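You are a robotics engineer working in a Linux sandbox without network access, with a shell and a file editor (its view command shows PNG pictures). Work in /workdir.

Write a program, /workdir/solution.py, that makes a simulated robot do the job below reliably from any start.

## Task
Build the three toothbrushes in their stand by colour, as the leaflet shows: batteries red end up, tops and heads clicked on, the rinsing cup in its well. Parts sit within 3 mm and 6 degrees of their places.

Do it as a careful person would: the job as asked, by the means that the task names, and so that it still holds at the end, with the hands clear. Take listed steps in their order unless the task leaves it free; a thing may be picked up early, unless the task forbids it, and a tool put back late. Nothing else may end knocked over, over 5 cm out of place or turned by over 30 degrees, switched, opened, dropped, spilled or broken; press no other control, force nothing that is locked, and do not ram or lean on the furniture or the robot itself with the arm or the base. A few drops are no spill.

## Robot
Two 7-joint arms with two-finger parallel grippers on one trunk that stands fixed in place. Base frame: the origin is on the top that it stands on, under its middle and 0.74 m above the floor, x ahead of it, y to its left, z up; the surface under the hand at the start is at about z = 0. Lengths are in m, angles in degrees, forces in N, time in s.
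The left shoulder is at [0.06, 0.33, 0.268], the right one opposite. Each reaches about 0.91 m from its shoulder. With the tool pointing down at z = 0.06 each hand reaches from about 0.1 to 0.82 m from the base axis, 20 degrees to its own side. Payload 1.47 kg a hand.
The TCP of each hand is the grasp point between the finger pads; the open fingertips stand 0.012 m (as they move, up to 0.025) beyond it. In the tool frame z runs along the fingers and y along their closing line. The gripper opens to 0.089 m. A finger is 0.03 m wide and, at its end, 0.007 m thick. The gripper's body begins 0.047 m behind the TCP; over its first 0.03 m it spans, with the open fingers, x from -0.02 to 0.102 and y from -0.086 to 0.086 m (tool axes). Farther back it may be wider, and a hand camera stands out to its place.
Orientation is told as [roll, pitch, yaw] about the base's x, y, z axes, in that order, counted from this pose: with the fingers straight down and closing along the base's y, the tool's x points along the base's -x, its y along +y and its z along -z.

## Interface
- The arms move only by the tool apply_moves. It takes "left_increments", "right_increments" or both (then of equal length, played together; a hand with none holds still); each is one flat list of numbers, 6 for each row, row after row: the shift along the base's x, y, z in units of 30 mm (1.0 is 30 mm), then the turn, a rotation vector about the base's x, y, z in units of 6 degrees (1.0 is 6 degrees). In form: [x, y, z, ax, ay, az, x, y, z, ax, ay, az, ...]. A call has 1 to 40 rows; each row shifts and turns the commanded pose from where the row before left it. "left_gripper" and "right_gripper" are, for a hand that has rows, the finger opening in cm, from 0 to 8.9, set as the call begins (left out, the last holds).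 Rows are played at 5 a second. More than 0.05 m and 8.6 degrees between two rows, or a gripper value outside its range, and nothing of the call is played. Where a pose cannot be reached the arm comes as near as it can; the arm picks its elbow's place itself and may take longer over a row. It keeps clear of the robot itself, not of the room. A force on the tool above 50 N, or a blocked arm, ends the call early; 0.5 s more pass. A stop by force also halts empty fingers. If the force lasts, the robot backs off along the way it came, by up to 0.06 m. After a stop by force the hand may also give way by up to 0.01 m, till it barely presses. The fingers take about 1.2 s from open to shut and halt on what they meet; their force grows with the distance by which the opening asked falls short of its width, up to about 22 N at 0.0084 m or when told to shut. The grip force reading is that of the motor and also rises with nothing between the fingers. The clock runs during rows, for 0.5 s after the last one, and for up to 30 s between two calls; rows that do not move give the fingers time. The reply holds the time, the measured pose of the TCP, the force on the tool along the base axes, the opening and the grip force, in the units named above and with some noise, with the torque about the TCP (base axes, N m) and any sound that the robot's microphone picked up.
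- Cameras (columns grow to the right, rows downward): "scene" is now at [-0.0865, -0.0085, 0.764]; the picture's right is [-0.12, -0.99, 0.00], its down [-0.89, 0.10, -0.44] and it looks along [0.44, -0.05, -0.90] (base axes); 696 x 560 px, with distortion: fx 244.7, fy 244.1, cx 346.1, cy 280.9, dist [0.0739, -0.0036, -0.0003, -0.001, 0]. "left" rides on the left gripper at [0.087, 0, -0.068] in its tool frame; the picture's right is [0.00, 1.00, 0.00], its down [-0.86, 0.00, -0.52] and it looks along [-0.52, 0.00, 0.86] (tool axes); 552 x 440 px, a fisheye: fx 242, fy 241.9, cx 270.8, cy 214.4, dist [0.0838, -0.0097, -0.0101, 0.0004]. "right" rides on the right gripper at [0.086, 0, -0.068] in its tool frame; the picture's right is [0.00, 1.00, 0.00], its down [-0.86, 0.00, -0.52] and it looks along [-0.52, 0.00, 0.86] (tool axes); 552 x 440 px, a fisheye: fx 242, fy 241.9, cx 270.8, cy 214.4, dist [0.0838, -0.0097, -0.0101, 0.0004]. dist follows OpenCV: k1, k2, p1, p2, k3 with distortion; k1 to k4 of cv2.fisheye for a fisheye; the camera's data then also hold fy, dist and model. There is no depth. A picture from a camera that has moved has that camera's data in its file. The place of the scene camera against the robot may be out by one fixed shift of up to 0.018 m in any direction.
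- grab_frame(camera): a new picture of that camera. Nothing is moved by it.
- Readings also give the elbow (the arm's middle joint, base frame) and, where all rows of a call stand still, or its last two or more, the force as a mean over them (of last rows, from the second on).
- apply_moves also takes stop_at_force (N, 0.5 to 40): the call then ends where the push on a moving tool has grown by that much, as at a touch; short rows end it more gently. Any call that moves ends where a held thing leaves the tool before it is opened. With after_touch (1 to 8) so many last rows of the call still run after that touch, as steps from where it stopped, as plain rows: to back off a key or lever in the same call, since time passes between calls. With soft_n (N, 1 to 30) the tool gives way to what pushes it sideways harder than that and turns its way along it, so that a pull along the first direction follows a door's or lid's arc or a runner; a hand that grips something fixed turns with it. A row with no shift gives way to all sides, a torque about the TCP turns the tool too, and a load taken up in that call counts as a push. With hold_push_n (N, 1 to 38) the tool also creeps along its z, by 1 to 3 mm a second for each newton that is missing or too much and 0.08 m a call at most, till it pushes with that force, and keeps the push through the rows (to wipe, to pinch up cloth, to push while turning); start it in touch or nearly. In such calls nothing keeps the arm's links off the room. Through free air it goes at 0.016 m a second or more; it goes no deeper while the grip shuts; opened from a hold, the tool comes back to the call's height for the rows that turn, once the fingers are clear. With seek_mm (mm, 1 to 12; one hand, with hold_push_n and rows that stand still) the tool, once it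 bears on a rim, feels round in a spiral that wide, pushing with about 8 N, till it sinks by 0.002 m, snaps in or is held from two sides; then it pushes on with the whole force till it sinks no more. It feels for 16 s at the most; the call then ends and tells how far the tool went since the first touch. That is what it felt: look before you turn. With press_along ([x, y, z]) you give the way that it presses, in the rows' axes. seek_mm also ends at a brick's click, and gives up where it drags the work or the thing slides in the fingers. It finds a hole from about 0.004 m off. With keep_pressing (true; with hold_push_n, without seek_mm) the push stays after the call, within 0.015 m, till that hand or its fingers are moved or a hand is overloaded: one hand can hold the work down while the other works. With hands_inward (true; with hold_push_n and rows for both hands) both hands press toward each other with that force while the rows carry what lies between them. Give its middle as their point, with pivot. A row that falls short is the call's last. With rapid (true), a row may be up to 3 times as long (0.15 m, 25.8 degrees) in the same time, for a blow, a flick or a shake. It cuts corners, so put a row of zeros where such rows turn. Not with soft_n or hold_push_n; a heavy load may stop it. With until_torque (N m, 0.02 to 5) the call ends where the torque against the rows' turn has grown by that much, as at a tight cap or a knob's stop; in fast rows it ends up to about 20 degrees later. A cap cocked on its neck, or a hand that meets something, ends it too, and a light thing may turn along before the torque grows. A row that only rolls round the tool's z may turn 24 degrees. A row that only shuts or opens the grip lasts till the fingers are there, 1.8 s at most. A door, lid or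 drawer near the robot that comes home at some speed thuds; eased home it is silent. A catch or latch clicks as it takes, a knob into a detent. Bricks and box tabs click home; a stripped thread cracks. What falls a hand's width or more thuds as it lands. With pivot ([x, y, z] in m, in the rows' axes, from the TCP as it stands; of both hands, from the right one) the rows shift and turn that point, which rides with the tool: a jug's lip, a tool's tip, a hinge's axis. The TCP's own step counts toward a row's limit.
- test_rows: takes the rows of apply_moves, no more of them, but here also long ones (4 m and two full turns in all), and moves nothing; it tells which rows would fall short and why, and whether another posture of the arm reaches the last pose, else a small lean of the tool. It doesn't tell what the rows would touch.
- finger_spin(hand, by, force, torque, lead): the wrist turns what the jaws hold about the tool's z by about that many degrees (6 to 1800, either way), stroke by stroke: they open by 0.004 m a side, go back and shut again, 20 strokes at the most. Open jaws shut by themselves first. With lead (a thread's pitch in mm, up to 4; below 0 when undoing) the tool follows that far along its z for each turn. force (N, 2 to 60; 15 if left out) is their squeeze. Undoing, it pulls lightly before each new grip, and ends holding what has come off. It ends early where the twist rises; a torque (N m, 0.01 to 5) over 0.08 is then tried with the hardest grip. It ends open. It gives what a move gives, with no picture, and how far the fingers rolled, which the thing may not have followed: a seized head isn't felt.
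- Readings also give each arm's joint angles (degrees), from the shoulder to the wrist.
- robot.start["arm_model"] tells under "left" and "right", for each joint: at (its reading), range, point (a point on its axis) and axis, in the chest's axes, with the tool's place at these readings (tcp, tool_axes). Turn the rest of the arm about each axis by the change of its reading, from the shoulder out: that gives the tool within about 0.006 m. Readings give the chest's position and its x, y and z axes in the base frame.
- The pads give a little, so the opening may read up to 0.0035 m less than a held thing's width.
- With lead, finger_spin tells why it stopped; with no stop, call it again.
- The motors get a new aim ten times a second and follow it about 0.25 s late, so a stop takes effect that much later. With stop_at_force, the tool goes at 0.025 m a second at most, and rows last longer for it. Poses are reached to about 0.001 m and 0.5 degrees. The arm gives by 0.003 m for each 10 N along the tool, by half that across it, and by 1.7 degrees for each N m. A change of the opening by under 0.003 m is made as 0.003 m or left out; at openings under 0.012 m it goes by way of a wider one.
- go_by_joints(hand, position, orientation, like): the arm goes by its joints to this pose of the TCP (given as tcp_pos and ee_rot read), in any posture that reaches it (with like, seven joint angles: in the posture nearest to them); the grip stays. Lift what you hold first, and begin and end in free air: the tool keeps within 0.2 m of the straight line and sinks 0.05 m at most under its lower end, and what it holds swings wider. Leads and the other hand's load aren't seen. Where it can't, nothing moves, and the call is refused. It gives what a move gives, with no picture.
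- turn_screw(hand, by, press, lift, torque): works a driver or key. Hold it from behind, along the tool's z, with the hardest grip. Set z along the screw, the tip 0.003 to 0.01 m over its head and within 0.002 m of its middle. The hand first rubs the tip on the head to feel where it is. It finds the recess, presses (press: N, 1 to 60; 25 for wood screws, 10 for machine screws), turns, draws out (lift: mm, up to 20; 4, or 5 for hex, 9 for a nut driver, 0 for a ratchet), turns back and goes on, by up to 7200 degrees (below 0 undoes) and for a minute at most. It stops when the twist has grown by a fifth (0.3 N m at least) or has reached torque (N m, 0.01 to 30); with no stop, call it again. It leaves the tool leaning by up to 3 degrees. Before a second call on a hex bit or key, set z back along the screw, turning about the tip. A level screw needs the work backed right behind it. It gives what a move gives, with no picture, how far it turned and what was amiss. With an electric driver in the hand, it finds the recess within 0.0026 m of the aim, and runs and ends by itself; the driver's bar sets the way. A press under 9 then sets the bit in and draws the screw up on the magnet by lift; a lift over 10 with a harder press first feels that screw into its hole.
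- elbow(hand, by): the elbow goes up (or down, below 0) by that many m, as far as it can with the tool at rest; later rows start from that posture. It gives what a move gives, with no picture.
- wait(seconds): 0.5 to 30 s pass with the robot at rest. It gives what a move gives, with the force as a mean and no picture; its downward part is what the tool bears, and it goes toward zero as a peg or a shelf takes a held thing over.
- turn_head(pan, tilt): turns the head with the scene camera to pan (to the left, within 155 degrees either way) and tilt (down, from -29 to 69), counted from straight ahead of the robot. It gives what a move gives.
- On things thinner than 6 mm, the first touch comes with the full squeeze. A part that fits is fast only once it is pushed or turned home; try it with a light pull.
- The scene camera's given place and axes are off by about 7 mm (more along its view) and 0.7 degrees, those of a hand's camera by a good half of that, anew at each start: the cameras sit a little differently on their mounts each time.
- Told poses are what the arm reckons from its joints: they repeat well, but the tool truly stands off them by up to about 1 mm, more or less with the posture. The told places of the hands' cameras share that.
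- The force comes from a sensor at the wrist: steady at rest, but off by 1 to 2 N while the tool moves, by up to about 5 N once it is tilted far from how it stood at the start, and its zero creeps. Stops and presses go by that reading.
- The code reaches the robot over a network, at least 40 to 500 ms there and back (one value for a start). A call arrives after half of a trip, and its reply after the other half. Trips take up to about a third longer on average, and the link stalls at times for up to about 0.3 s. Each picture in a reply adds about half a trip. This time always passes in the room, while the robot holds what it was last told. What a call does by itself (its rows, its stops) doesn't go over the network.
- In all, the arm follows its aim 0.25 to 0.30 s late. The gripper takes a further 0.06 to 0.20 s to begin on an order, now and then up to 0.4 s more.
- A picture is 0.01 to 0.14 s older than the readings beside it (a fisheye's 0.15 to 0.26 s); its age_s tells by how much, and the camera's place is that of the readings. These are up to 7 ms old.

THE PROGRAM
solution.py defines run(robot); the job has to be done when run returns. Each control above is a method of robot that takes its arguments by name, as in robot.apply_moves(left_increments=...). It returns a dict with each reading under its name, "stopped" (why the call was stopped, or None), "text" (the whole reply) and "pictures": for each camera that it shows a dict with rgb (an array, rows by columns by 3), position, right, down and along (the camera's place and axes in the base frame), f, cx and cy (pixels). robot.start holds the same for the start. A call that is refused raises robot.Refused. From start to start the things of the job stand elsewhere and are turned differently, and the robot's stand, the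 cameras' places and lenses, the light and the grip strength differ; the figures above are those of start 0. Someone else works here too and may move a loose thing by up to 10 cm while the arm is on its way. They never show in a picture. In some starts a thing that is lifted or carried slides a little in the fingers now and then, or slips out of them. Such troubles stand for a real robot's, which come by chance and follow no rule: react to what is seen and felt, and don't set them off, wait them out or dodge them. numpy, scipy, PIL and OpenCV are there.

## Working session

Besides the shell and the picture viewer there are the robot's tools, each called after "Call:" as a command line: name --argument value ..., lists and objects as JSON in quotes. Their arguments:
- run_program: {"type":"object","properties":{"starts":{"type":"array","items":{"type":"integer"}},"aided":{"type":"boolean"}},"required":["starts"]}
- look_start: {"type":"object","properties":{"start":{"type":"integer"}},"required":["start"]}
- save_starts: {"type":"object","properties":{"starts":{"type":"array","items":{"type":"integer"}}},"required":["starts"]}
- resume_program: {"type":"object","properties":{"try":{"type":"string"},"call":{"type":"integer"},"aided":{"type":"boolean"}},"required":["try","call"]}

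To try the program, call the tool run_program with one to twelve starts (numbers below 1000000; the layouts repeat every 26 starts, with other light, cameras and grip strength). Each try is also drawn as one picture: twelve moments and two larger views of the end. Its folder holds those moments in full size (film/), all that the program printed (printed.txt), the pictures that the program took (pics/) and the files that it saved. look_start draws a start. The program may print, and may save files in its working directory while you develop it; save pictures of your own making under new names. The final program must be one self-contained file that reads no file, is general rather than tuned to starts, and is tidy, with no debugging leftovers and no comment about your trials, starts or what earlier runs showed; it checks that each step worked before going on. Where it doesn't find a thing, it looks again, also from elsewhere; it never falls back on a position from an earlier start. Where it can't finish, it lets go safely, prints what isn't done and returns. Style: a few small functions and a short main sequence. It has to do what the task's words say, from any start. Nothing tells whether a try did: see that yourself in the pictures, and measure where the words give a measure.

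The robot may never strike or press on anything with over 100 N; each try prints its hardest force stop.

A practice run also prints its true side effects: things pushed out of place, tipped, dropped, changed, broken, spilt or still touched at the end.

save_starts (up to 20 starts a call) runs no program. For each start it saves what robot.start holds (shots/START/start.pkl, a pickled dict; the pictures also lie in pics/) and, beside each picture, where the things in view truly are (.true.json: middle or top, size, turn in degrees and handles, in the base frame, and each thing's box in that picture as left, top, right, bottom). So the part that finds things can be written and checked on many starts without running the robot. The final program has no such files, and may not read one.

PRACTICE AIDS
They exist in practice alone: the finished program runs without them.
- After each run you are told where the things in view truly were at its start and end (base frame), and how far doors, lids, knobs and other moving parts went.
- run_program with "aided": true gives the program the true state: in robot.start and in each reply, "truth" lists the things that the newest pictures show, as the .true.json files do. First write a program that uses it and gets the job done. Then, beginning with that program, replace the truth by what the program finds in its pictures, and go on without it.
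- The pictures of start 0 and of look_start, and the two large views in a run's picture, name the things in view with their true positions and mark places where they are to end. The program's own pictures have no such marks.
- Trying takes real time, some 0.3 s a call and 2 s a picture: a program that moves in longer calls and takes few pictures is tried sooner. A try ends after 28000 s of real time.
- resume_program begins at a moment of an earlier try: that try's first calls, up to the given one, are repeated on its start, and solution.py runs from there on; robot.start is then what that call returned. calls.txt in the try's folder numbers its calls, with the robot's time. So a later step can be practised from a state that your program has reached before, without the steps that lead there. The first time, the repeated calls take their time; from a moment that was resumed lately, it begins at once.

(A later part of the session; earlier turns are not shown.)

```bash
cd /workdir && cat src/d_find.py src/e_hand.py
```

```text
# ---------------------------------------------------------------- finding

def best_match(layers, yaws):
    """The place and yaw where templates fit maps of the table best. layers: (map, template points, weight)."""
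    best, half = (-np.inf, None), 90
    for yaw in yaws:
        total = 0
        for chart, points, weight in layers:
            kernel = np.zeros((2 * half + 1,) * 2, np.float32)
            cells = np.round(put(pose(yaw=yaw), points)[:, :2] / CELL).astype(int) + half
            np.add.at(kernel, tuple(cells.T), weight / len(points))
            total = total + cv2.filter2D(chart.astype(np.float32), -1, kernel, borderType=cv2.BORDER_CONSTANT)
        if total.max() > best[0]:
            best = total.max(), pose(GRID.reshape(-1, 3)[total.argmax()], yaw)
    return best


def find_box(views, box, colour):
    """The pose of the stand or the block (but for a half turn), or None."""
    chart, = shares(views, GRID + box.max(0) * [0, 0, 1], colour)
    outward = np.sign(box - box.mean(0))
    border = ((box == box.min(0)) | (box == box.max(0)))[:, :2].any(1)
    layers = [(chart, box, 1), (chart, (box - 5 * MM * outward)[border], 1), (chart, (box + 8 * MM * outward)[border], -1)]
    score, T = best_match(layers, range(0, 180, 3))
    return fit(views, [(box, colour)], T, on_table(turn=3))[0] if score > 1 else None


def find_stand(views):
    def ringed(T):
        return sum(shares(views, put(T, .9 * ring + .1 * ring.mean(0)), colour).mean() for ring, colour in RINGS)

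    T = find_box(views, STAND, 'white')
    return None if T is None else max(T, T @ pose(STAND.mean(0) * [2, 2, 0], 180), key=ringed)


def find_leaflet(views):
    white, = shares(views, GRID, 'white')
    foot = lattice(range(4, 60, 8), range(-205, 206, 10), [0])
    front = lattice([-5, -12, -20], range(-205, 206, 10), [0])
    sides = lattice(range(4, 40, 4), [-225, -215, 215, 225], [0])
    score, T = best_match([(white, foot, 1), (white, front, -.7), (white, sides, -.3)], range(-40, 41, 2))
    return T if score > .45 else None


def filled(views, part, poses):
    """For each pose, how much of the part's inside shows in its colours."""
    parts = []
    for points, colour in part.pieces:
        core = (points + points.mean(0))[::max(1, len(points) // 23)] / 2
        parts.append(shares(views, np.array([put(T, core) for T in poses]), colour)[0].mean(1))
    return np.mean(parts, axis=0)


def blobs(chart):
    count, labels, stats, middles = cv2.connectedComponentsWithStats((chart > .6).astype(np.uint8))
    return [GRID[0, 0] + np.r_[middles[i, ::-1], 0] * CELL for i in range(1, count) if stats[i, cv2.CC_STAT_AREA] > 2]


def upright(T):
    return T[2, 2] > .9


def lying_pose(kind, place, yaw):
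    """A part on its side with its coloured middle at place. A lying top's button faces sideways."""
    height, pitch = kind.lying
    middle = kind.pieces[1][0][:, 2].mean() if kind is BATTERY else .4 * kind.length
    return pose((*place[:2], height), yaw) @ pose((-middle, 0, 0), pitch=pitch) @ pose(yaw=-90)


def refit(views, part, T, reaches=(9, 6, 3, 2)):
    """Fits a resting part near T. The score is 1 if both its edges and its inside show as they should."""
    floor = DECK if T[2, 3] > 5 * MM and upright(T) else -1
    T, match = fit(views, part.pieces, T, on_table(turn=0 if upright(T) else 15), floor, reaches)
    return T, match * min(1, filled(views, part, [T])[0] / .6)


def guesses(views, part, high, low, loose):
    for place in filter(loose, blobs(high)):
        for foot in (0, PEG) if part.kind is HEAD else (0,):
            yield pose(place + [0, 0, foot])
    for place in filter(loose, blobs(low)):
        poses = [lying_pose(part.kind, place, yaw) for yaw in range(0, 360, 15)]
        best = filled(views, part, poses).argmax()
        yield from (poses[best], poses[best - 12])


def overlap(a, b):
    axes = [put(T, np.outer(np.linspace(.15, .65, 6), [0, 0, part.kind.length])) for part, T in (a, b)]
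    return norm(axes[0][:, None] - axes[1], axis=2).min() < .3 * (a[0].kind.width + b[0].kind.width)


def find_parts(views, parts, loose):
    """Sets the poses of the parts that are found at places that loose() accepts, and None for the others."""
    tints = sorted({part.tint for part in parts})
    high, low = (dict(zip(tints, shares(views, GRID + [0, 0, z * MM], *tints))) for z in (42, 9))
    found = []
    for part in {(part.kind, part.tint): part for part in parts}.values():
        for T in guesses(views, part, high[part.tint], low[part.tint], loose):
            if filled(views, part, [T])[0] > .3:
                found.append((*refit(views, part, T), part))
    taken = []
    for part in parts:
        part.pose = None
    for T, score, like in sorted(found, key=lambda entry: -entry[1]):
        part = next((p for p in parts if p.pose is None and (p.kind, p.tint) == (like.kind, like.tint)), None)
        if part and score > .35 and not any(overlap((part, T), other) for other in taken):
            taken.append((part, T))
            part.pose = faced(views, part, T)[0] if upright(T) else T


def faced(views, part, T):
    """T turned about its axis so that the button or bristles are where the views show them, and how well they show."""
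    if part.kind.mark is None:
        return T, 0
    turns = np.arange(-180, 180, 1.0)
    poses = np.array([T @ pose(yaw=turn) for turn in turns])
    marks = np.array([put(P, part.kind.mark) for P in poses])
    hits = seen = 0
    for view in views:
        sight = view.frame[:3, 3] - marks.mean(1)
        facing = np.clip((unit(sight) * -poses[:, :3, 0]).sum(1) * 3, 0, 1) / norm(sight, axis=1) ** 2
        pixels = view.pixels(marks)
        weight = facing * (sample(view.value, pixels) > .05).mean(1)
        hits, seen = hits + weight * sample(view.rgb.min(2) * (view.saturation < .36), pixels).mean(1), seen + weight
    score = hits / np.maximum(seen, .3 * np.max(seen) + 1e-9)
    peak = np.maximum(score - .75 * score.max(), 0) * (abs(wrapped(turns - turns[score.argmax()])) < 40)
    return T @ pose(yaw=np.angle(peak @ np.exp(1j * np.radians(turns)), deg=True)), score.max()


# ---------------------------------------------------------------- the hands

WRIST = np.array([0, 0, .247])
NEUTRAL = [0, -30, 0, 130, 0, 70, 0]        # joint angles with the elbow up and the wrist unwound
ROBOT = np.concatenate([lathe((0, 65), (12, 65), (13, 50), (330, 50), sides=12) + [.06, y, 0] for y in (.33, -.33)]
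                       + [lathe((0, 44), (60, 44), sides=12), lattice(range(-40, 66, 15), [-25, 0, 25], [70, 110]),
                          lattice([-20, 10], [-25, 0, 25], range(110, 450, 20))])
ROOM = np.array([.78, -.70])                # the walls ahead and to the right begin no nearer than this


def fingertips(opening):
    return np.interp(opening, [.03, .05, .089], [.025, .0226, .012])


def hand_boxes(opening):
    """Boxes (lowest corner, highest corner) that hold the half of the hand at y > 0."""
    pad, tip = opening / MM / 2, fingertips(opening) / MM
    out, bend, up = (np.interp(pad, [0, 15, 29, 44.5], link) for link in ([51, 65, 76, 87], [31, 32, 39, 48], [37, 43, 52, 66]))
    ys = np.linspace(pad + 13, out, 6)
    zs = np.interp((ys[1:] + ys[:-1]) / 2, [ys[0], pad + 30, out], [42 - tip, bend, up])
    return MM * np.array([[(-15, pad, -tip), (15, pad + 9, 45 - tip)],
                          [(-15, pad, 10 - tip), (15, pad + 13, 45 - tip)],
                          *([(-9, inner, z), (9, outer, up + 24)] for inner, outer, z in zip([pad, *ys[1:]], ys[1:], zs)),
                          [(-33, 0, 47), (22, 53, 80)],
                          [(-37, 0, 70), (37, 53, 150)],
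                          [(30, 0, 82), (56, 17, 122)],
                          [(-111, 0, 80), (-76, 14, 100)],
                          [(-100, 0, 67), (-76, 14, 80)],
                          [(-90, 0, 85), (-37, 14, 125)],
                          [(-42, 0, 150), (42, 42, 200)],
                          [(-95, 0, 205), (95, 125, 290)]])


def crowding(T, boxes, obstacles):
    """0 where the boxes at T have plenty of room, more the nearer they come to things, infinite where they touch."""
    local = put(inv(T), obstacles[norm(obstacles - put(T, WRIST / 2), axis=1) < .24])
    local[:, 1] = abs(local[:, 1])
    beyond = np.maximum(np.maximum(boxes[:, 0] - local[:, None], local[:, None] - boxes[:, 1]), 0)
    corners = put(T, boxes[:, list(product((0, 1), repeat=3)), [0, 1, 2]].reshape(-1, 8, 3))
    room = np.minimum(ROOM[0] - corners[..., 0], corners[..., 1] - ROOM[1]).min(1)
    gaps = np.minimum(np.sqrt((beyond ** 2).sum(2).min(0, initial=1)), room)
    gaps[2:] = np.minimum(gaps[2:], corners[2:, :, 2].min(1))
    return np.inf if gaps.min() < 1.5 * MM else np.sum(np.maximum(1 - gaps / (25 * MM), 0) ** 3) * 3


def rows_along(start, path, stride=np.inf, turn=np.inf):
    rows = []
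    for A, B in zip([start] + path, path):
        step = step_between(A, B)
        count = int(np.ceil(max(norm(step[:3]) / stride, np.degrees(norm(step[3:])) / turn, 1)))
        rows += [np.r_[step[:3] / .03, np.degrees(step[3:]) / 6] / count] * count
    return rows


class Hand:
    def __init__(self, robot, side):
        self.robot, self.side, self.sign = robot, side, 1 if side == 'left' else -1
        self.shoulder = np.array([.06, .33 * self.sign, .268])
        self.rest = pose((.30, .50 * self.sign, .32), 150 * self.sign)
        self.mount = np.eye(4)
        self.load = self.hold = None    # the part it holds, and that part's pose in the hand
        self.clicked = False
        self.read(robot.start)

    def read(self, reply):
        self.pose = pose(reply[f'{self.side}_tcp_pos'])
        self.pose[:3, :3] = Rotation.from_euler('xyz', reply[f'{self.side}_ee_rot'], degrees=True).as_matrix()
        self.opening, self.joints = reply[f'{self.side}_opening'], reply[f'{self.side}_joint angles']
        self.support = reply[f'{self.side}_wrist_force'][2]
        self.clicked |= any(sound in str(reply.get('heard')) for sound in ('snap', 'click'))
        return reply

    def look(self):
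        self.read(self.robot.wait(seconds=.5))
        return View(self.robot.grab_frame(camera=self.side)['pictures'][self.side], self.mount)

    def bearing(self, T):
        x, y, _ = put(T, WRIST) - self.shoulder
        return np.degrees(np.arctan2(y, x))

    def twist(self, T, near=160):
        """The hand's yaw against the arm's direction, as the wrist is wound: 180 is the middle of its range."""
        return near + wrapped(self.sign * (yaw_of(T) - self.bearing(T)) - near)

    def effort(self, T):
        """How awkward a pose is for the arm."""
        arm, twist = put(T, WRIST) - self.shoulder, self.twist(T)
        if not -8 < twist < 328 or norm(arm[:2]) < .17 or norm(arm) > .70:
            return np.inf
        outward = -T[:2, 2] @ unit(arm[:2])     # pointing outward straightens the wrist, where it may flip over
        from_other = norm(put(T, WRIST)[:2] - self.shoulder[:2] * [1, -1])
        strains = [(45 - twist) / 35, (twist - 290) / 20, (.29 - norm(arm[:2])) / .045, (norm(arm) - .55) / .06,
                   (outward - .25) / .15, (.36 - from_other) / .05]
        return np.sum(np.maximum(strains, 0) ** 2) + (pitch_of(T) / 35) ** 2

    def across(self, A, B, twist=160):
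        """Level poses from A to B, upright on the way, with the wrist off the shoulder and turning the way it can."""
        first, last = (self.bearing(T) + self.sign * self.twist(T, near) for T, near in ((A, twist), (B, 160)))
        start, end = (put(T, WRIST)[:2] - self.shoulder[:2] for T in (A, B))
        corners = np.array([[*start, first, pitch_of(A)], [*start, first, 0], [*end, last, 0], [*end, last, pitch_of(B)]])
        nearest, stages = min(.3, norm(start), norm(end)), [corners[0]]
        for a, b in zip(corners, corners[1:]):
            stages += list(np.linspace(a, b, int(np.max(abs(b - a) / [.028, .028, 7.5, 7.5]) + 1.95))[1:])
        path = []
        for *out, yaw, pitch in stages:
            wrist = self.shoulder[:2] + np.multiply(out, max(1, nearest / norm(out)))
            path.append(pose((*(wrist - put(pose(yaw=yaw, pitch=pitch), WRIST)[:2]), A[2, 3]), yaw, pitch))
        return path

    def can_follow(self, path):
        increments = {f'{self.side}_increments': np.ravel(rows_along(self.pose, path)).tolist()}
        try:
            return 'every row is in reach' in self.robot.test_rows(**increments)['text']
        except self.robot.Refused:
            return False

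    def play(self, path, stride=.045, still=0, **options):
        """Moves along a path, as far as one call goes, and tells why it was stopped if it was."""
        rows = rows_along(self.pose, path, stride, 8.4) + [np.zeros(6)] * still
        reply = self.read(self.robot.apply_moves(**{f'{self.side}_increments': np.ravel(rows[:40]).tolist()}, **options))
        if self.load and self.opening < self.load.kind.width - 6 * MM:
            part, self.load, part.pose = self.load, None, None
            raise Setback(f'the {part} slipped out of the fingers')
        return reply['stopped']

    def move(self, path, **options):
        """Moves through free air; a pose on the way that is just out of reach is left out."""
        for _ in range(4):
            if self.play(path, **options):
                break
            gaps = [apart(self.pose, T) for T in path]
            if gaps[-1] < 5 * MM:
                return
            path = path[min(np.argmin(gaps) + 2, len(path) - 1):]
        raise Setback(f'the {self.side} hand did not get where it was going')

    def line_up(self, T):
        """Brings the foot of the held part as exactly as can be to where it is with the hand at T."""
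        self.move([T], still=1)
        for _ in range(4):
            miss = (T @ self.hold - self.pose @ self.hold)[:3, 3] * [1, 1, 0]
            if norm(miss) < .4 * MM:
                break
            self.move([pose(.8 * miss) @ self.pose], still=1)

    def lift(self, height):
        self.move([raised(self.pose, height)], stride=.02)

    def lower(self, depth, force):
        """Goes down by depth or till it meets something, and tells whether it did."""
        return bool(self.play([raised(self.pose, -depth)], stride=4 * MM, stop_at_force=force))

    def press(self, force, **options):
        self.play([], still=8, hold_push_n=force, press_along=[0, 0, -1], **options)

    def ease(self, unloaded):
        """Rises till the hand no longer presses on anything."""
        for _ in range(5):
            if self.support - unloaded < 2:
                break
            self.play([raised(self.pose, .3 * MM * (self.support - unloaded))], still=2)

    def set_opening(self, opening):
        self.play([], still=4, **{f'{self.side}_gripper': round(opening * 100, 2)})

    def unwind(self):
        """Takes the arm from any posture to its neutral one, high above the table."""
        ready = pose((.36, .30 * self.sign, .37), 170 * self.sign)
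        try:
            self.play([raised(self.pose, ready[2, 3] - self.pose[2, 3])])
            self.move(self.across(self.pose, ready, self.joints[6] + 180))
        except Setback:
            pass
        try:
            self.read(self.robot.go_by_joints(hand=self.side, position=ready[:3, 3].tolist(),
                                              orientation=[0, 0, 170 * self.sign], like=NEUTRAL))
        except self.robot.Refused:
            pass
```

```bash
cd /workdir && cat src/f_bench.py src/g_work.py dev/debug.py
```

```text
# ---------------------------------------------------------------- the bench: what is where, and ways across it

HOVER = .07
OUTLOOKS = [(.34, .36, 30), (.36, .06, 0), (.36, .14, 130), (.32, .42, 190)]        # x, y, yaw of the left hand
OTHER_OUTLOOKS = [(.44, .44, 90), (.42, .20, 50), (.26, .10, 70), (.30, .22, 220)]


class Bench:
    def __init__(self, robot):
        self.hands = [Hand(robot, 'left'), Hand(robot, 'right')]
        self.parts = [Part(kind, colour) for kind in (GRIP, BATTERY, TOP, HEAD) for colour in COLOURS]
        self.parts.append(Part(CUP, 'yellow'))
        self.stand = self.block = self.leaflet = None

    def part(self, kind, colour):
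        return next(part for part in self.parts if (part.kind, part.colour) == (kind, colour))

    def seat(self, part):
        return self.stand @ pose((0, WELLS[part.colour], part.kind.seat))

    def obstacles(self, *but):
        things = [(self.stand, STAND), (self.block, BLOCK * [1, 1, 2]), (self.leaflet, LEAFLET)]
        things += [(self.seat(part) if part.built else part.pose, part.points) for part in self.parts
                   if part not in but and all(part is not hand.load for hand in self.hands)]
        return np.concatenate([ROBOT] + [put(T, points) for T, points in things if T is not None])

    def way(self, hand, A, B, boxes, twist=160):
        """Up from A, across at the lowest height with room to spare, and down to B."""
        obstacles, best = self.obstacles(), (np.inf, None)
        lowest = max(A[2, 3], B[2, 3])
        for height in np.arange(lowest, max(.40, lowest + .01), .02):
            level = hand.across(raised(A, height - A[2, 3]), raised(B, height - B[2, 3]), twist)
            worst = max(min(crowding(T, boxes, obstacles), 99) for T in level)
            if worst + 3 * height < best[0]:
                best = worst + 3 * height, [level[:1], level, [B]]
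            if worst < .05:
                break
        return best[1]

    def travel(self, hand, T, **options):
        for leg in self.way(hand, hand.pose, T, boxes_of(hand.opening, hand.load, hand.hold), hand.joints[6] + 180):
            if apart(hand.pose, leg[-1]) > 4 * MM:
                hand.move(leg, **options)

    def park(self, hand):
        """Takes the hand out of the other one's way, with its arm in the neutral posture."""
        try:
            self.travel(hand, hand.rest)
            DEBUG_parked(hand)
            if abs(np.subtract(hand.joints, NEUTRAL))[:6].max() < 110:
                return
        except Setback:
            pass
        hand.unwind()
        self.travel(hand, hand.rest)

    def look_round(self, outlooks=OUTLOOKS):
        views = []
        for hand in self.hands:
            for x, y, yaw in outlooks:
                self.travel(hand, pose((x, y * hand.sign, .30), yaw * hand.sign))
                views.append(hand.look())
            self.park(hand)
        return views

    def calibrate(self, views):
        """Measures how each hand's camera sits on its mount, from the stand's rings seen from several sides."""
        for hand in reversed(self.hands):
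            own = [view for view in views if view.mount is hand.mount]
            for twist, height, ahead in ((230, .2, 0), (140, .14, .03), (50, .14, -.03), (50, .22, .05)):
                T = pose(self.stand[:3, 3], hand.bearing(self.stand) + hand.sign * twist) @ pose((ahead, 0, height))
                while crowding(T, hand_boxes(hand.opening), self.obstacles()) > .1 and T[2, 3] < .3:
                    T = raised(T, .02)
                self.travel(hand, T)
                own.append(hand.look())
            self.park(hand)
            self.stand, _ = fit(own, RINGS, self.stand, on_table(turn=5), reaches=(12, 9, 6, 3, 2, 2), calibrate=True)

    def find_fixtures(self, views):
        found = find_stand(views), find_box(views, BLOCK, 'wood'), find_leaflet(views)
        self.stand, self.block, self.leaflet = (old if new is None else new for new, old
                                                in zip(found, (self.stand, self.block, self.leaflet)))

    def find_loose_parts(self, views):
        def loose(place):
            return not (covers(self.stand, STAND, place) or covers(self.leaflet, LEAFLET, place))

        parts = [part for part in self.parts if not part.built and all(part is not hand.load for hand in self.hands)]
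        find_parts(views, parts, loose)
        for head in parts:
            if head.kind is HEAD and head.pose is not None and head.pose[2, 3] == PEG and self.block is not None:
                head.pose = head.pose @ pose(yaw=(yaw_of(self.block) - yaw_of(head.pose) + 90) % 180 - 90)

    def survey(self, wanted=None):
        """Looks over the whole table; from other places too if the wanted part is not found."""
        views = []
        for outlooks in (OUTLOOKS, OTHER_OUTLOOKS):
            views += self.look_round(outlooks)
            self.find_fixtures(views)
            self.find_loose_parts(views)
            if wanted is None or wanted.pose is not None:
                return
        raise Setback(f'the {wanted} is nowhere to be seen')

    def get_ready(self):
        for hand in self.hands:
            hand.unwind()
            self.park(hand)
        views = []
        for outlooks in (OUTLOOKS, OTHER_OUTLOOKS):
            if self.stand is None:
                views += self.look_round(outlooks)
                self.find_fixtures(views)
        if self.stand is None:
            raise Setback('the stand is nowhere to be seen')
        self.calibrate(views)
        self.find_fixtures(views)
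        self.find_loose_parts(views)


def covers(T, points, place):
    return T is not None and np.all((points.min(0) < put(inv(T), place))[:2] & (put(inv(T), place) < points.max(0))[:2])


def boxes_of(opening, part=None, hold=None):
    if part is None:
        return hand_boxes(opening)
    points = put(hold, part.points)
    return np.r_[hand_boxes(opening), [[points.min(0) * [1, 0, 1], points.max(0)]]]


# ---------------------------------------------------------------- choosing a hand and a grasp

def wide(part):
    return 1.15 * part.kind.width + 10 * MM


def upright_grasps(part):
    """Hand poses on a standing part, each with a cost: a top is best held with its button toward the camera."""
    for yaw, pitch in product(range(-180, 180, 180 if part.kind is HEAD else 15), (0, -20, 20, -35, 35)):
        if part.kind is not HEAD or pitch == 0:
            cost = 6 * (abs(yaw) > 30) + .01 * abs(yaw) if part.kind is TOP else 0
            yield part.pose @ pose((0, 0, part.kind.pinch), yaw, pitch) @ pose((0, 0, 10 * MM)), cost


def lying_grasps(part, leans):
    """Hand poses on a lying part that lean toward its upper end, with the fingertips just clear of the table."""
    kind, axis = part.kind, part.pose[:3, 2]
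    along = pose(part.pose[:3, 3] * [1, 1, 0], np.degrees(np.arctan2(axis[1], axis[0])))
    for lean, (yaw, sign) in product(leans, ((0, 1), (180, -1))):
        reach = max(18 * MM, .75 * kind.width - 4 * MM) if lean else .35 * kind.length
        height = max(2.5 * MM, kind.width / 2 - 13 * MM) + 15 * MM * np.sin(np.radians(lean))
        yield along @ pose((reach, 0, height), yaw, sign * lean) @ pose((0, 0, fingertips(kind.width))), 0


def free_spots(bench, part):
    """Places on the table with nothing near them, and a cost for how far from the part they are."""
    obstacles = bench.obstacles(part)[::2, :2]
    spots = [place for place in lattice(range(200, 641, 40), range(-560, 561, 40), [0])
             if norm(obstacles - place[:2], axis=1).min() > .075]
    return [(place, 2 * norm(place - part.pose[:3, 3]) + 10 * max(abs(place[1]) - .48, 0)) for place in spots]


def choose(bench, part, grasps, targets, dearest=np.inf):
    """The easiest (hand, part's pose in that hand, target) for taking the part to one of the targets, or None."""
    boxes, obstacles, known = hand_boxes(wide(part)), bench.obstacles(part), {}
    beside = bench.obstacles(*[other for other in bench.parts if other is part or other.built and other.colour == part.colour])

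    def tightness(T, obstacles):
        key = np.round(T + 1e-7, 3).tobytes()
        if key not in known:
            known[key] = max(crowding(raised(T, height), boxes, obstacles) for height in (0, .03, HOVER))
        return known[key]

    options = []
    for hand, (grasp, cost) in product(bench.hands, grasps):
        cost += hand.effort(grasp)
        if cost == np.inf or tightness(grasp, obstacles) == np.inf:
            continue
        hold, best = inv(grasp) @ part.pose, (np.inf, None)
        ends = [(T, T @ inv(hold), extra) for T, extra in targets]
        ends = [(extra + hand.effort(end) + abs(hand.twist(end) - hand.twist(grasp)) / 600, T, end) for T, end, extra in ends]
        for least, T, end in sorted(ends, key=lambda entry: entry[0])[:60]:
            if least < best[0]:
                best = min(best, (least + tightness(end, beside), T), key=lambda entry: entry[0])
        options.append((cost + tightness(grasp, obstacles) + best[0], hand, hold, best[1]))
    for cost, hand, hold, T in sorted(options, key=lambda entry: entry[0])[:25]:
        if cost < dearest and feasible(bench, hand, part.pose @ inv(hold), T @ inv(hold), boxes_of(part.kind.width, part, hold)):
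            DEBUG_plan(part, cost, hand, hold, T)
            return hand, hold, T


def feasible(bench, hand, grasp, end, boxes):
    """Asks the robot whether the arm can go to the grasp and on from there to the end."""
    def sparse(legs):
        return [legs[1][i] for i in np.unique(np.linspace(0, len(legs[1]) - 1, 17).round().astype(int))] + legs[2]

    above, over = raised(grasp, HOVER), raised(end, HOVER)
    there = bench.way(hand, hand.pose, above, hand_boxes(hand.opening), hand.joints[6] + 180)
    return hand.can_follow(sparse(there) + [grasp] + sparse(bench.way(hand, above, over, boxes)) + [end])


# ---------------------------------------------------------------- the work

def take(bench, hand, part, hold):
    """Looks at the part from above its grasp, grips it and lifts it."""
    bench.travel(hand, raised(part.pose @ inv(hold), HOVER), **{f'{hand.side}_gripper': round(wide(part) * 100, 2)})
    T, score = refit([hand.look()], part, part.pose)
    DEBUG_seen(hand, part, T, score)
    if score < .3:
        part.pose = None
        raise Setback(f'the {part} is not where it was')
    part.pose = T
    hand.move([raised(T @ inv(hold), HOVER)], **{f'{hand.side}_gripper': round(wide(part) * 100, 2)})
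    if hand.lower(HOVER, force=4):
        raise Setback(f'the fingers met something on their way down to the {part}')
    hand.set_opening(part.kind.squeeze)
    if abs(hand.opening - part.kind.width) > 5 * MM:
        hand.set_opening(wide(part))
        raise Setback(f'the fingers did not close on the {part}')
    hand.load, hand.hold = part, inv(hand.pose) @ part.pose
    hand.hold[1, 3] = 0
    DEBUG_held(hand, 'grasped', hand.look())
    hand.lift(HOVER)


def let_go(hand):
    part, hand.load = hand.load, None
    part.pose = hand.pose @ hand.hold
    hand.set_opening(wide(part))
    hand.lift(HOVER)


def set_down(bench, hand, target):
    part = hand.load
    bench.travel(hand, raised(target @ inv(hand.hold), .03))
    DEBUG_held(hand, 'set', hand.look())
    hand.lower(.04, force=3)
    let_go(hand)
    part.pose = target


def stand_up(bench, part):
    """Stands a lying part on the table. If the hand cannot lean over it, it is first laid somewhere better."""
    spots = free_spots(bench, part)
    standing = [(pose(place, yaw), cost) for (place, cost), yaw in product(spots, range(0, 360, 30))]
    plan = choose(bench, part, list(lying_grasps(part, (35, 40, 45, 50, 55))), standing, dearest=9)
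    if plan is None:
        lying = []
        for (place, cost), yaw in product(spots, range(0, 360, 30)):
            T = lying_pose(part.kind, place, yaw)
            grasp, _ = list(lying_grasps(Part(part.kind, part.colour, T), [40]))[1]
            cost += min(hand.effort(grasp) for hand in bench.hands)
            lying.append((T, cost, grasp))
        obstacles, boxes = bench.obstacles(part), hand_boxes(wide(part))
        lying = [(T, cost + crowding(grasp, boxes, obstacles)) for T, cost, grasp in sorted(lying, key=lambda entry: entry[1])[:200]]
        plan = choose(bench, part, list(lying_grasps(part, [0])), lying)
    if plan is None:
        raise Setback(f'no hand can get at the {part}')
    hand, hold, target = plan
    take(bench, hand, part, hold)
    set_down(bench, hand, target)
    bench.park(hand)


def measure_seat(bench, view, part):
    """Where the part's foot has to go, as this view shows it."""
    if part.kind in (GRIP, CUP):
        T, score = fit([view], [(STAND, 'white')], bench.stand, on_table(turn=3))
        T2, rings = fit([view], RINGS, T, on_table(2 * MM, turn=.5), reaches=(4, 3, 2))
        DEBUG_stand(bench, T, score, T2, rings)
        if score < .3:
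            raise Setback('the stand is not where it was')
        bench.stand = T2
        return bench.seat(part)[:3, 3]
    below = bench.part(TOP if part.kind is HEAD else GRIP, part.colour)
    T, score = refit([view], below, bench.seat(below), reaches=(5, 3, 2, 2))
    DEBUG_seen(None, below, T, score)
    if score < .25:
        raise Setback(f'the {below} is not where it was')
    return np.r_[T[:2, 3], part.kind.seat]


def insert(bench, hand, target):
    """Puts the held part on its seat and clicks it home if it is that kind."""
    part, kind = hand.load, hand.load.kind
    entry = kind.rim - kind.seat
    bench.travel(hand, raised(target @ inv(hand.hold), entry + .04))
    view = hand.look()
    DEBUG_held(hand, 'over', view)
    if kind is TOP:
        hand.hold = inv(hand.pose) @ faced([view], part, hand.pose @ hand.hold)[0]
    target = pose(measure_seat(bench, view, part), yaw_of(target))
    hand.move([raised(target @ inv(hand.hold), entry + .04)])
    hand.line_up(raised(target @ inv(hand.hold), entry + 6 * MM))
    unloaded, hand.clicked = hand.support, False
    hand.lower(entry + 9 * MM, force=4)
    DEBUG_foot(hand, 'lowered')
    if (hand.pose @ hand.hold)[2, 3] > kind.entered:
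        hand.press(6, seek_mm=5)
        DEBUG_foot(hand, 'sought')
    if (hand.pose @ hand.hold)[2, 3] > kind.entered:
        raise Setback(f'the {part} does not go in')
    if kind.click and not hand.clicked:
        hand.press(kind.click)
        DEBUG_foot(hand, 'pressed')
    hand.ease(unloaded)
    DEBUG_foot(hand, 'eased')
    let_go(hand)
    view = hand.look()
    T, score = fit([view], part.pieces, bench.seat(part), np.diag([2, 2, 3, 0, 0, 0]) * MM, DECK)
    DEBUG_seen(hand, part, T, score, faced([view], part, T))
    part.built = True


def build_in(bench, part):
    yaws = range(0, 360, 360 if part.kind.mark is not None else 15)
    plan = choose(bench, part, list(upright_grasps(part)), [(bench.seat(part) @ pose(yaw=yaw), 0) for yaw in yaws])
    if plan is None:
        raise Setback(f'no hand can take the {part} to its place')
    hand, hold, target = plan
    take(bench, hand, part, hold)
    insert(bench, hand, target)
    bench.park(hand)


def recover(bench):
    for hand in bench.hands:
        hand.play([raised(hand.pose, HOVER * (hand.pose[2, 3] < .25))])
        if hand.load:
            part = hand.load
            spots = sorted(free_spots(bench, part), key=lambda s: s[1] + hand.effort(pose(s[0], yaw_of(hand.pose @ hand.hold)) @ inv(hand.hold)))
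            set_down(bench, hand, pose(spots[0][0], yaw_of(hand.pose @ hand.hold)))
        bench.park(hand)


def finish(bench, part):
    look_again = False
    for _ in range(6):
        try:
            if look_again:
                recover(bench)
            if look_again or part.pose is None:
                bench.survey(part)
            look_again = False
            (build_in if upright(part.pose) else stand_up)(bench, part)
        except Setback as setback:
            print(f'{setback}; looking again')
            look_again = True
        if part.built:
            return


def run(robot):
    bench = Bench(robot)
    bench.get_ready()
    for part in bench.parts:
        finish(bench, part)
        if not part.built:
            break
    print('not done:', [str(part) for part in bench.parts if not part.built])


# ================= development only
import pickle, time
LOG=open('log.txt','w'); TRUTH={}; NOW={'t':0,'n':0,'pic':0}; RECORD=[]
def log(*a): print(f"{NOW['t']:6.1f} #{NOW['n']}",*a,file=LOG,flush=True)
def f1(v,k=1e3): return '('+' '.join(f'{x*k:.1f}' for x in np.ravel(v))+')'
class Spy:
    def __init__(s,r): s._r=r; s.start=r.start; s.Refused=r.Refused
    def __getattr__(s,name):
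        def call(**kw):
            NOW['n']+=1
            try: r=getattr(s._r,name)(**kw)
            except s.Refused as e: log('REFUSED',name,str(e)[:200]); raise
            NOW['t']=r.get('t',NOW['t'])
            if r.get('truth'): TRUTH['now']=r['truth']
            if name=='grab_frame': NOW['pic']=NOW['n']
            if name=='test_rows':
                if 'every row is in reach' not in r['text']: log('   test:',r['text'][:170].replace('\n',' '))
            elif name!='grab_frame':
                odd=[l for l in r['text'].split('\n') if not l.startswith(('left_','right_','chest','head','t:','left joints','right joints','truth'))]
                odd=[l for l in odd if 'by as much as was asked' not in l]
                if odd: log('   txt:',' | '.join(odd)[:230])
                for h in('left','right'):
                    J=r[h+'_joint angles']
                    if (r[h+'_elbow'][2]<.33 or abs(J[4])>110 or J[5]<10) and (h+'_increments' in kw) and not NOW.get('odd'): log('   posture',h,r[h+'_elbow'],np.round(J)); NOW['odd']=1
            return r
        return call
NAME={'grip':'brush grip','top':'motor top','head':'brush head','cup':'cup','battery':'battery'}
def true_of(part,T):
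    c=put(T,np.array([0,0,part.kind.length/2]))
    L=[t for t in TRUTH.get('now',[]) if NAME[part.kind.name] in t['name'] and (part.kind in(BATTERY,CUP) or part.colour in t['name'])]
    if not L: return '',None
    t=min(L,key=lambda t:norm(c-t['centre'])); e=np.array(t['centre'])-c
    if part.kind is HEAD: e=e+T[:3,0]*.0025
    y=f" dyaw {wrapped(t['yaw']+90-yaw_of(T)):.0f}" if part.kind.mark is not None and upright(T) else ''
    return f"true-est {f1(e)} tilt {t['tilt']}{y}",e
def DEBUG_plan(part,cost,hand,hold,T):
    NOW['odd']=0
    a,b=part.pose@inv(hold),T@inv(hold)
    log(f'PLAN {part} {hand.side} cost {cost:.1f} from {f1(a[:3,3],1e2)} tw {hand.twist(a):.0f} p {pitch_of(a):.0f} to {f1(b[:3,3],1e2)} tw {hand.twist(b):.0f} p {pitch_of(b):.0f}')
def DEBUG_seen(hand,part,T,score,face=None):
    log(f'  seen {part} {score:.2f}',f1(T[:3,3]),true_of(part,T)[0],*([f'face {wrapped(yaw_of(face[0])-yaw_of(T)):.1f} {face[1]:.2f}'] if face and part.kind.mark is not None else []))
    RECORD.append(dict(tag='seen',pic=NOW['pic'],kind=part.kind.name,colour=part.colour,T=T,truth=TRUTH.get('now')))
def DEBUG_held(hand,tag,view):
    T=hand.pose@hand.hold; s,e=true_of(hand.load,T)
    log(f'  held {tag} o {hand.opening*1e3:.1f}',s,'in hand',f1(e@hand.pose[:3,:3]) if e is not None else '')
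    RECORD.append(dict(tag=tag,pic=NOW['pic'],kind=hand.load.kind.name,colour=hand.load.colour,T=T,hand=hand.pose,hold=hand.hold.copy(),truth=TRUTH.get('now')))
def DEBUG_stand(bench,T,score,T2,rings):
    log(f'  stand box {score:.2f}',f1((T-bench.stand)[:2,3]),f'{wrapped(yaw_of(T)-yaw_of(bench.stand)):.1f} rings {rings:.2f}',f1((T2-bench.stand)[:2,3]),f'{wrapped(yaw_of(T2)-yaw_of(bench.stand)):.1f}')
    RECORD.append(dict(tag='stand',pic=NOW['pic'],T=T2,truth=TRUTH.get('now')))
def DEBUG_foot(hand,tag):
    log(f'  {tag} foot {f1((hand.pose@hand.hold)[:3,3])} Fz {hand.support} o {hand.opening*1e3:.1f} clicked {hand.clicked}')
def DEBUG_parked(hand):
    if abs(np.subtract(hand.joints, NEUTRAL))[:6].max()>90: log('  parked',hand.side,np.round(hand.joints))
_run=run; _Bench=Bench; _print=print; BENCH=[]
def Bench(robot): BENCH.append(_Bench(robot)); return BENCH[-1]
def print(*a,**k):
    _print(*a,**k)
    if 'file' not in k: log('PRINT',*a)
def run(robot):
    t=time.process_time()
    try: _run(Spy(robot))
    finally:
        log('cpu',round(time.process_time()-t)); b=BENCH[-1]
        pickle.dump(dict(record=RECORD,mounts={h.side:h.mount for h in b.hands},stand=b.stand),open('record.pkl','wb'))
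```

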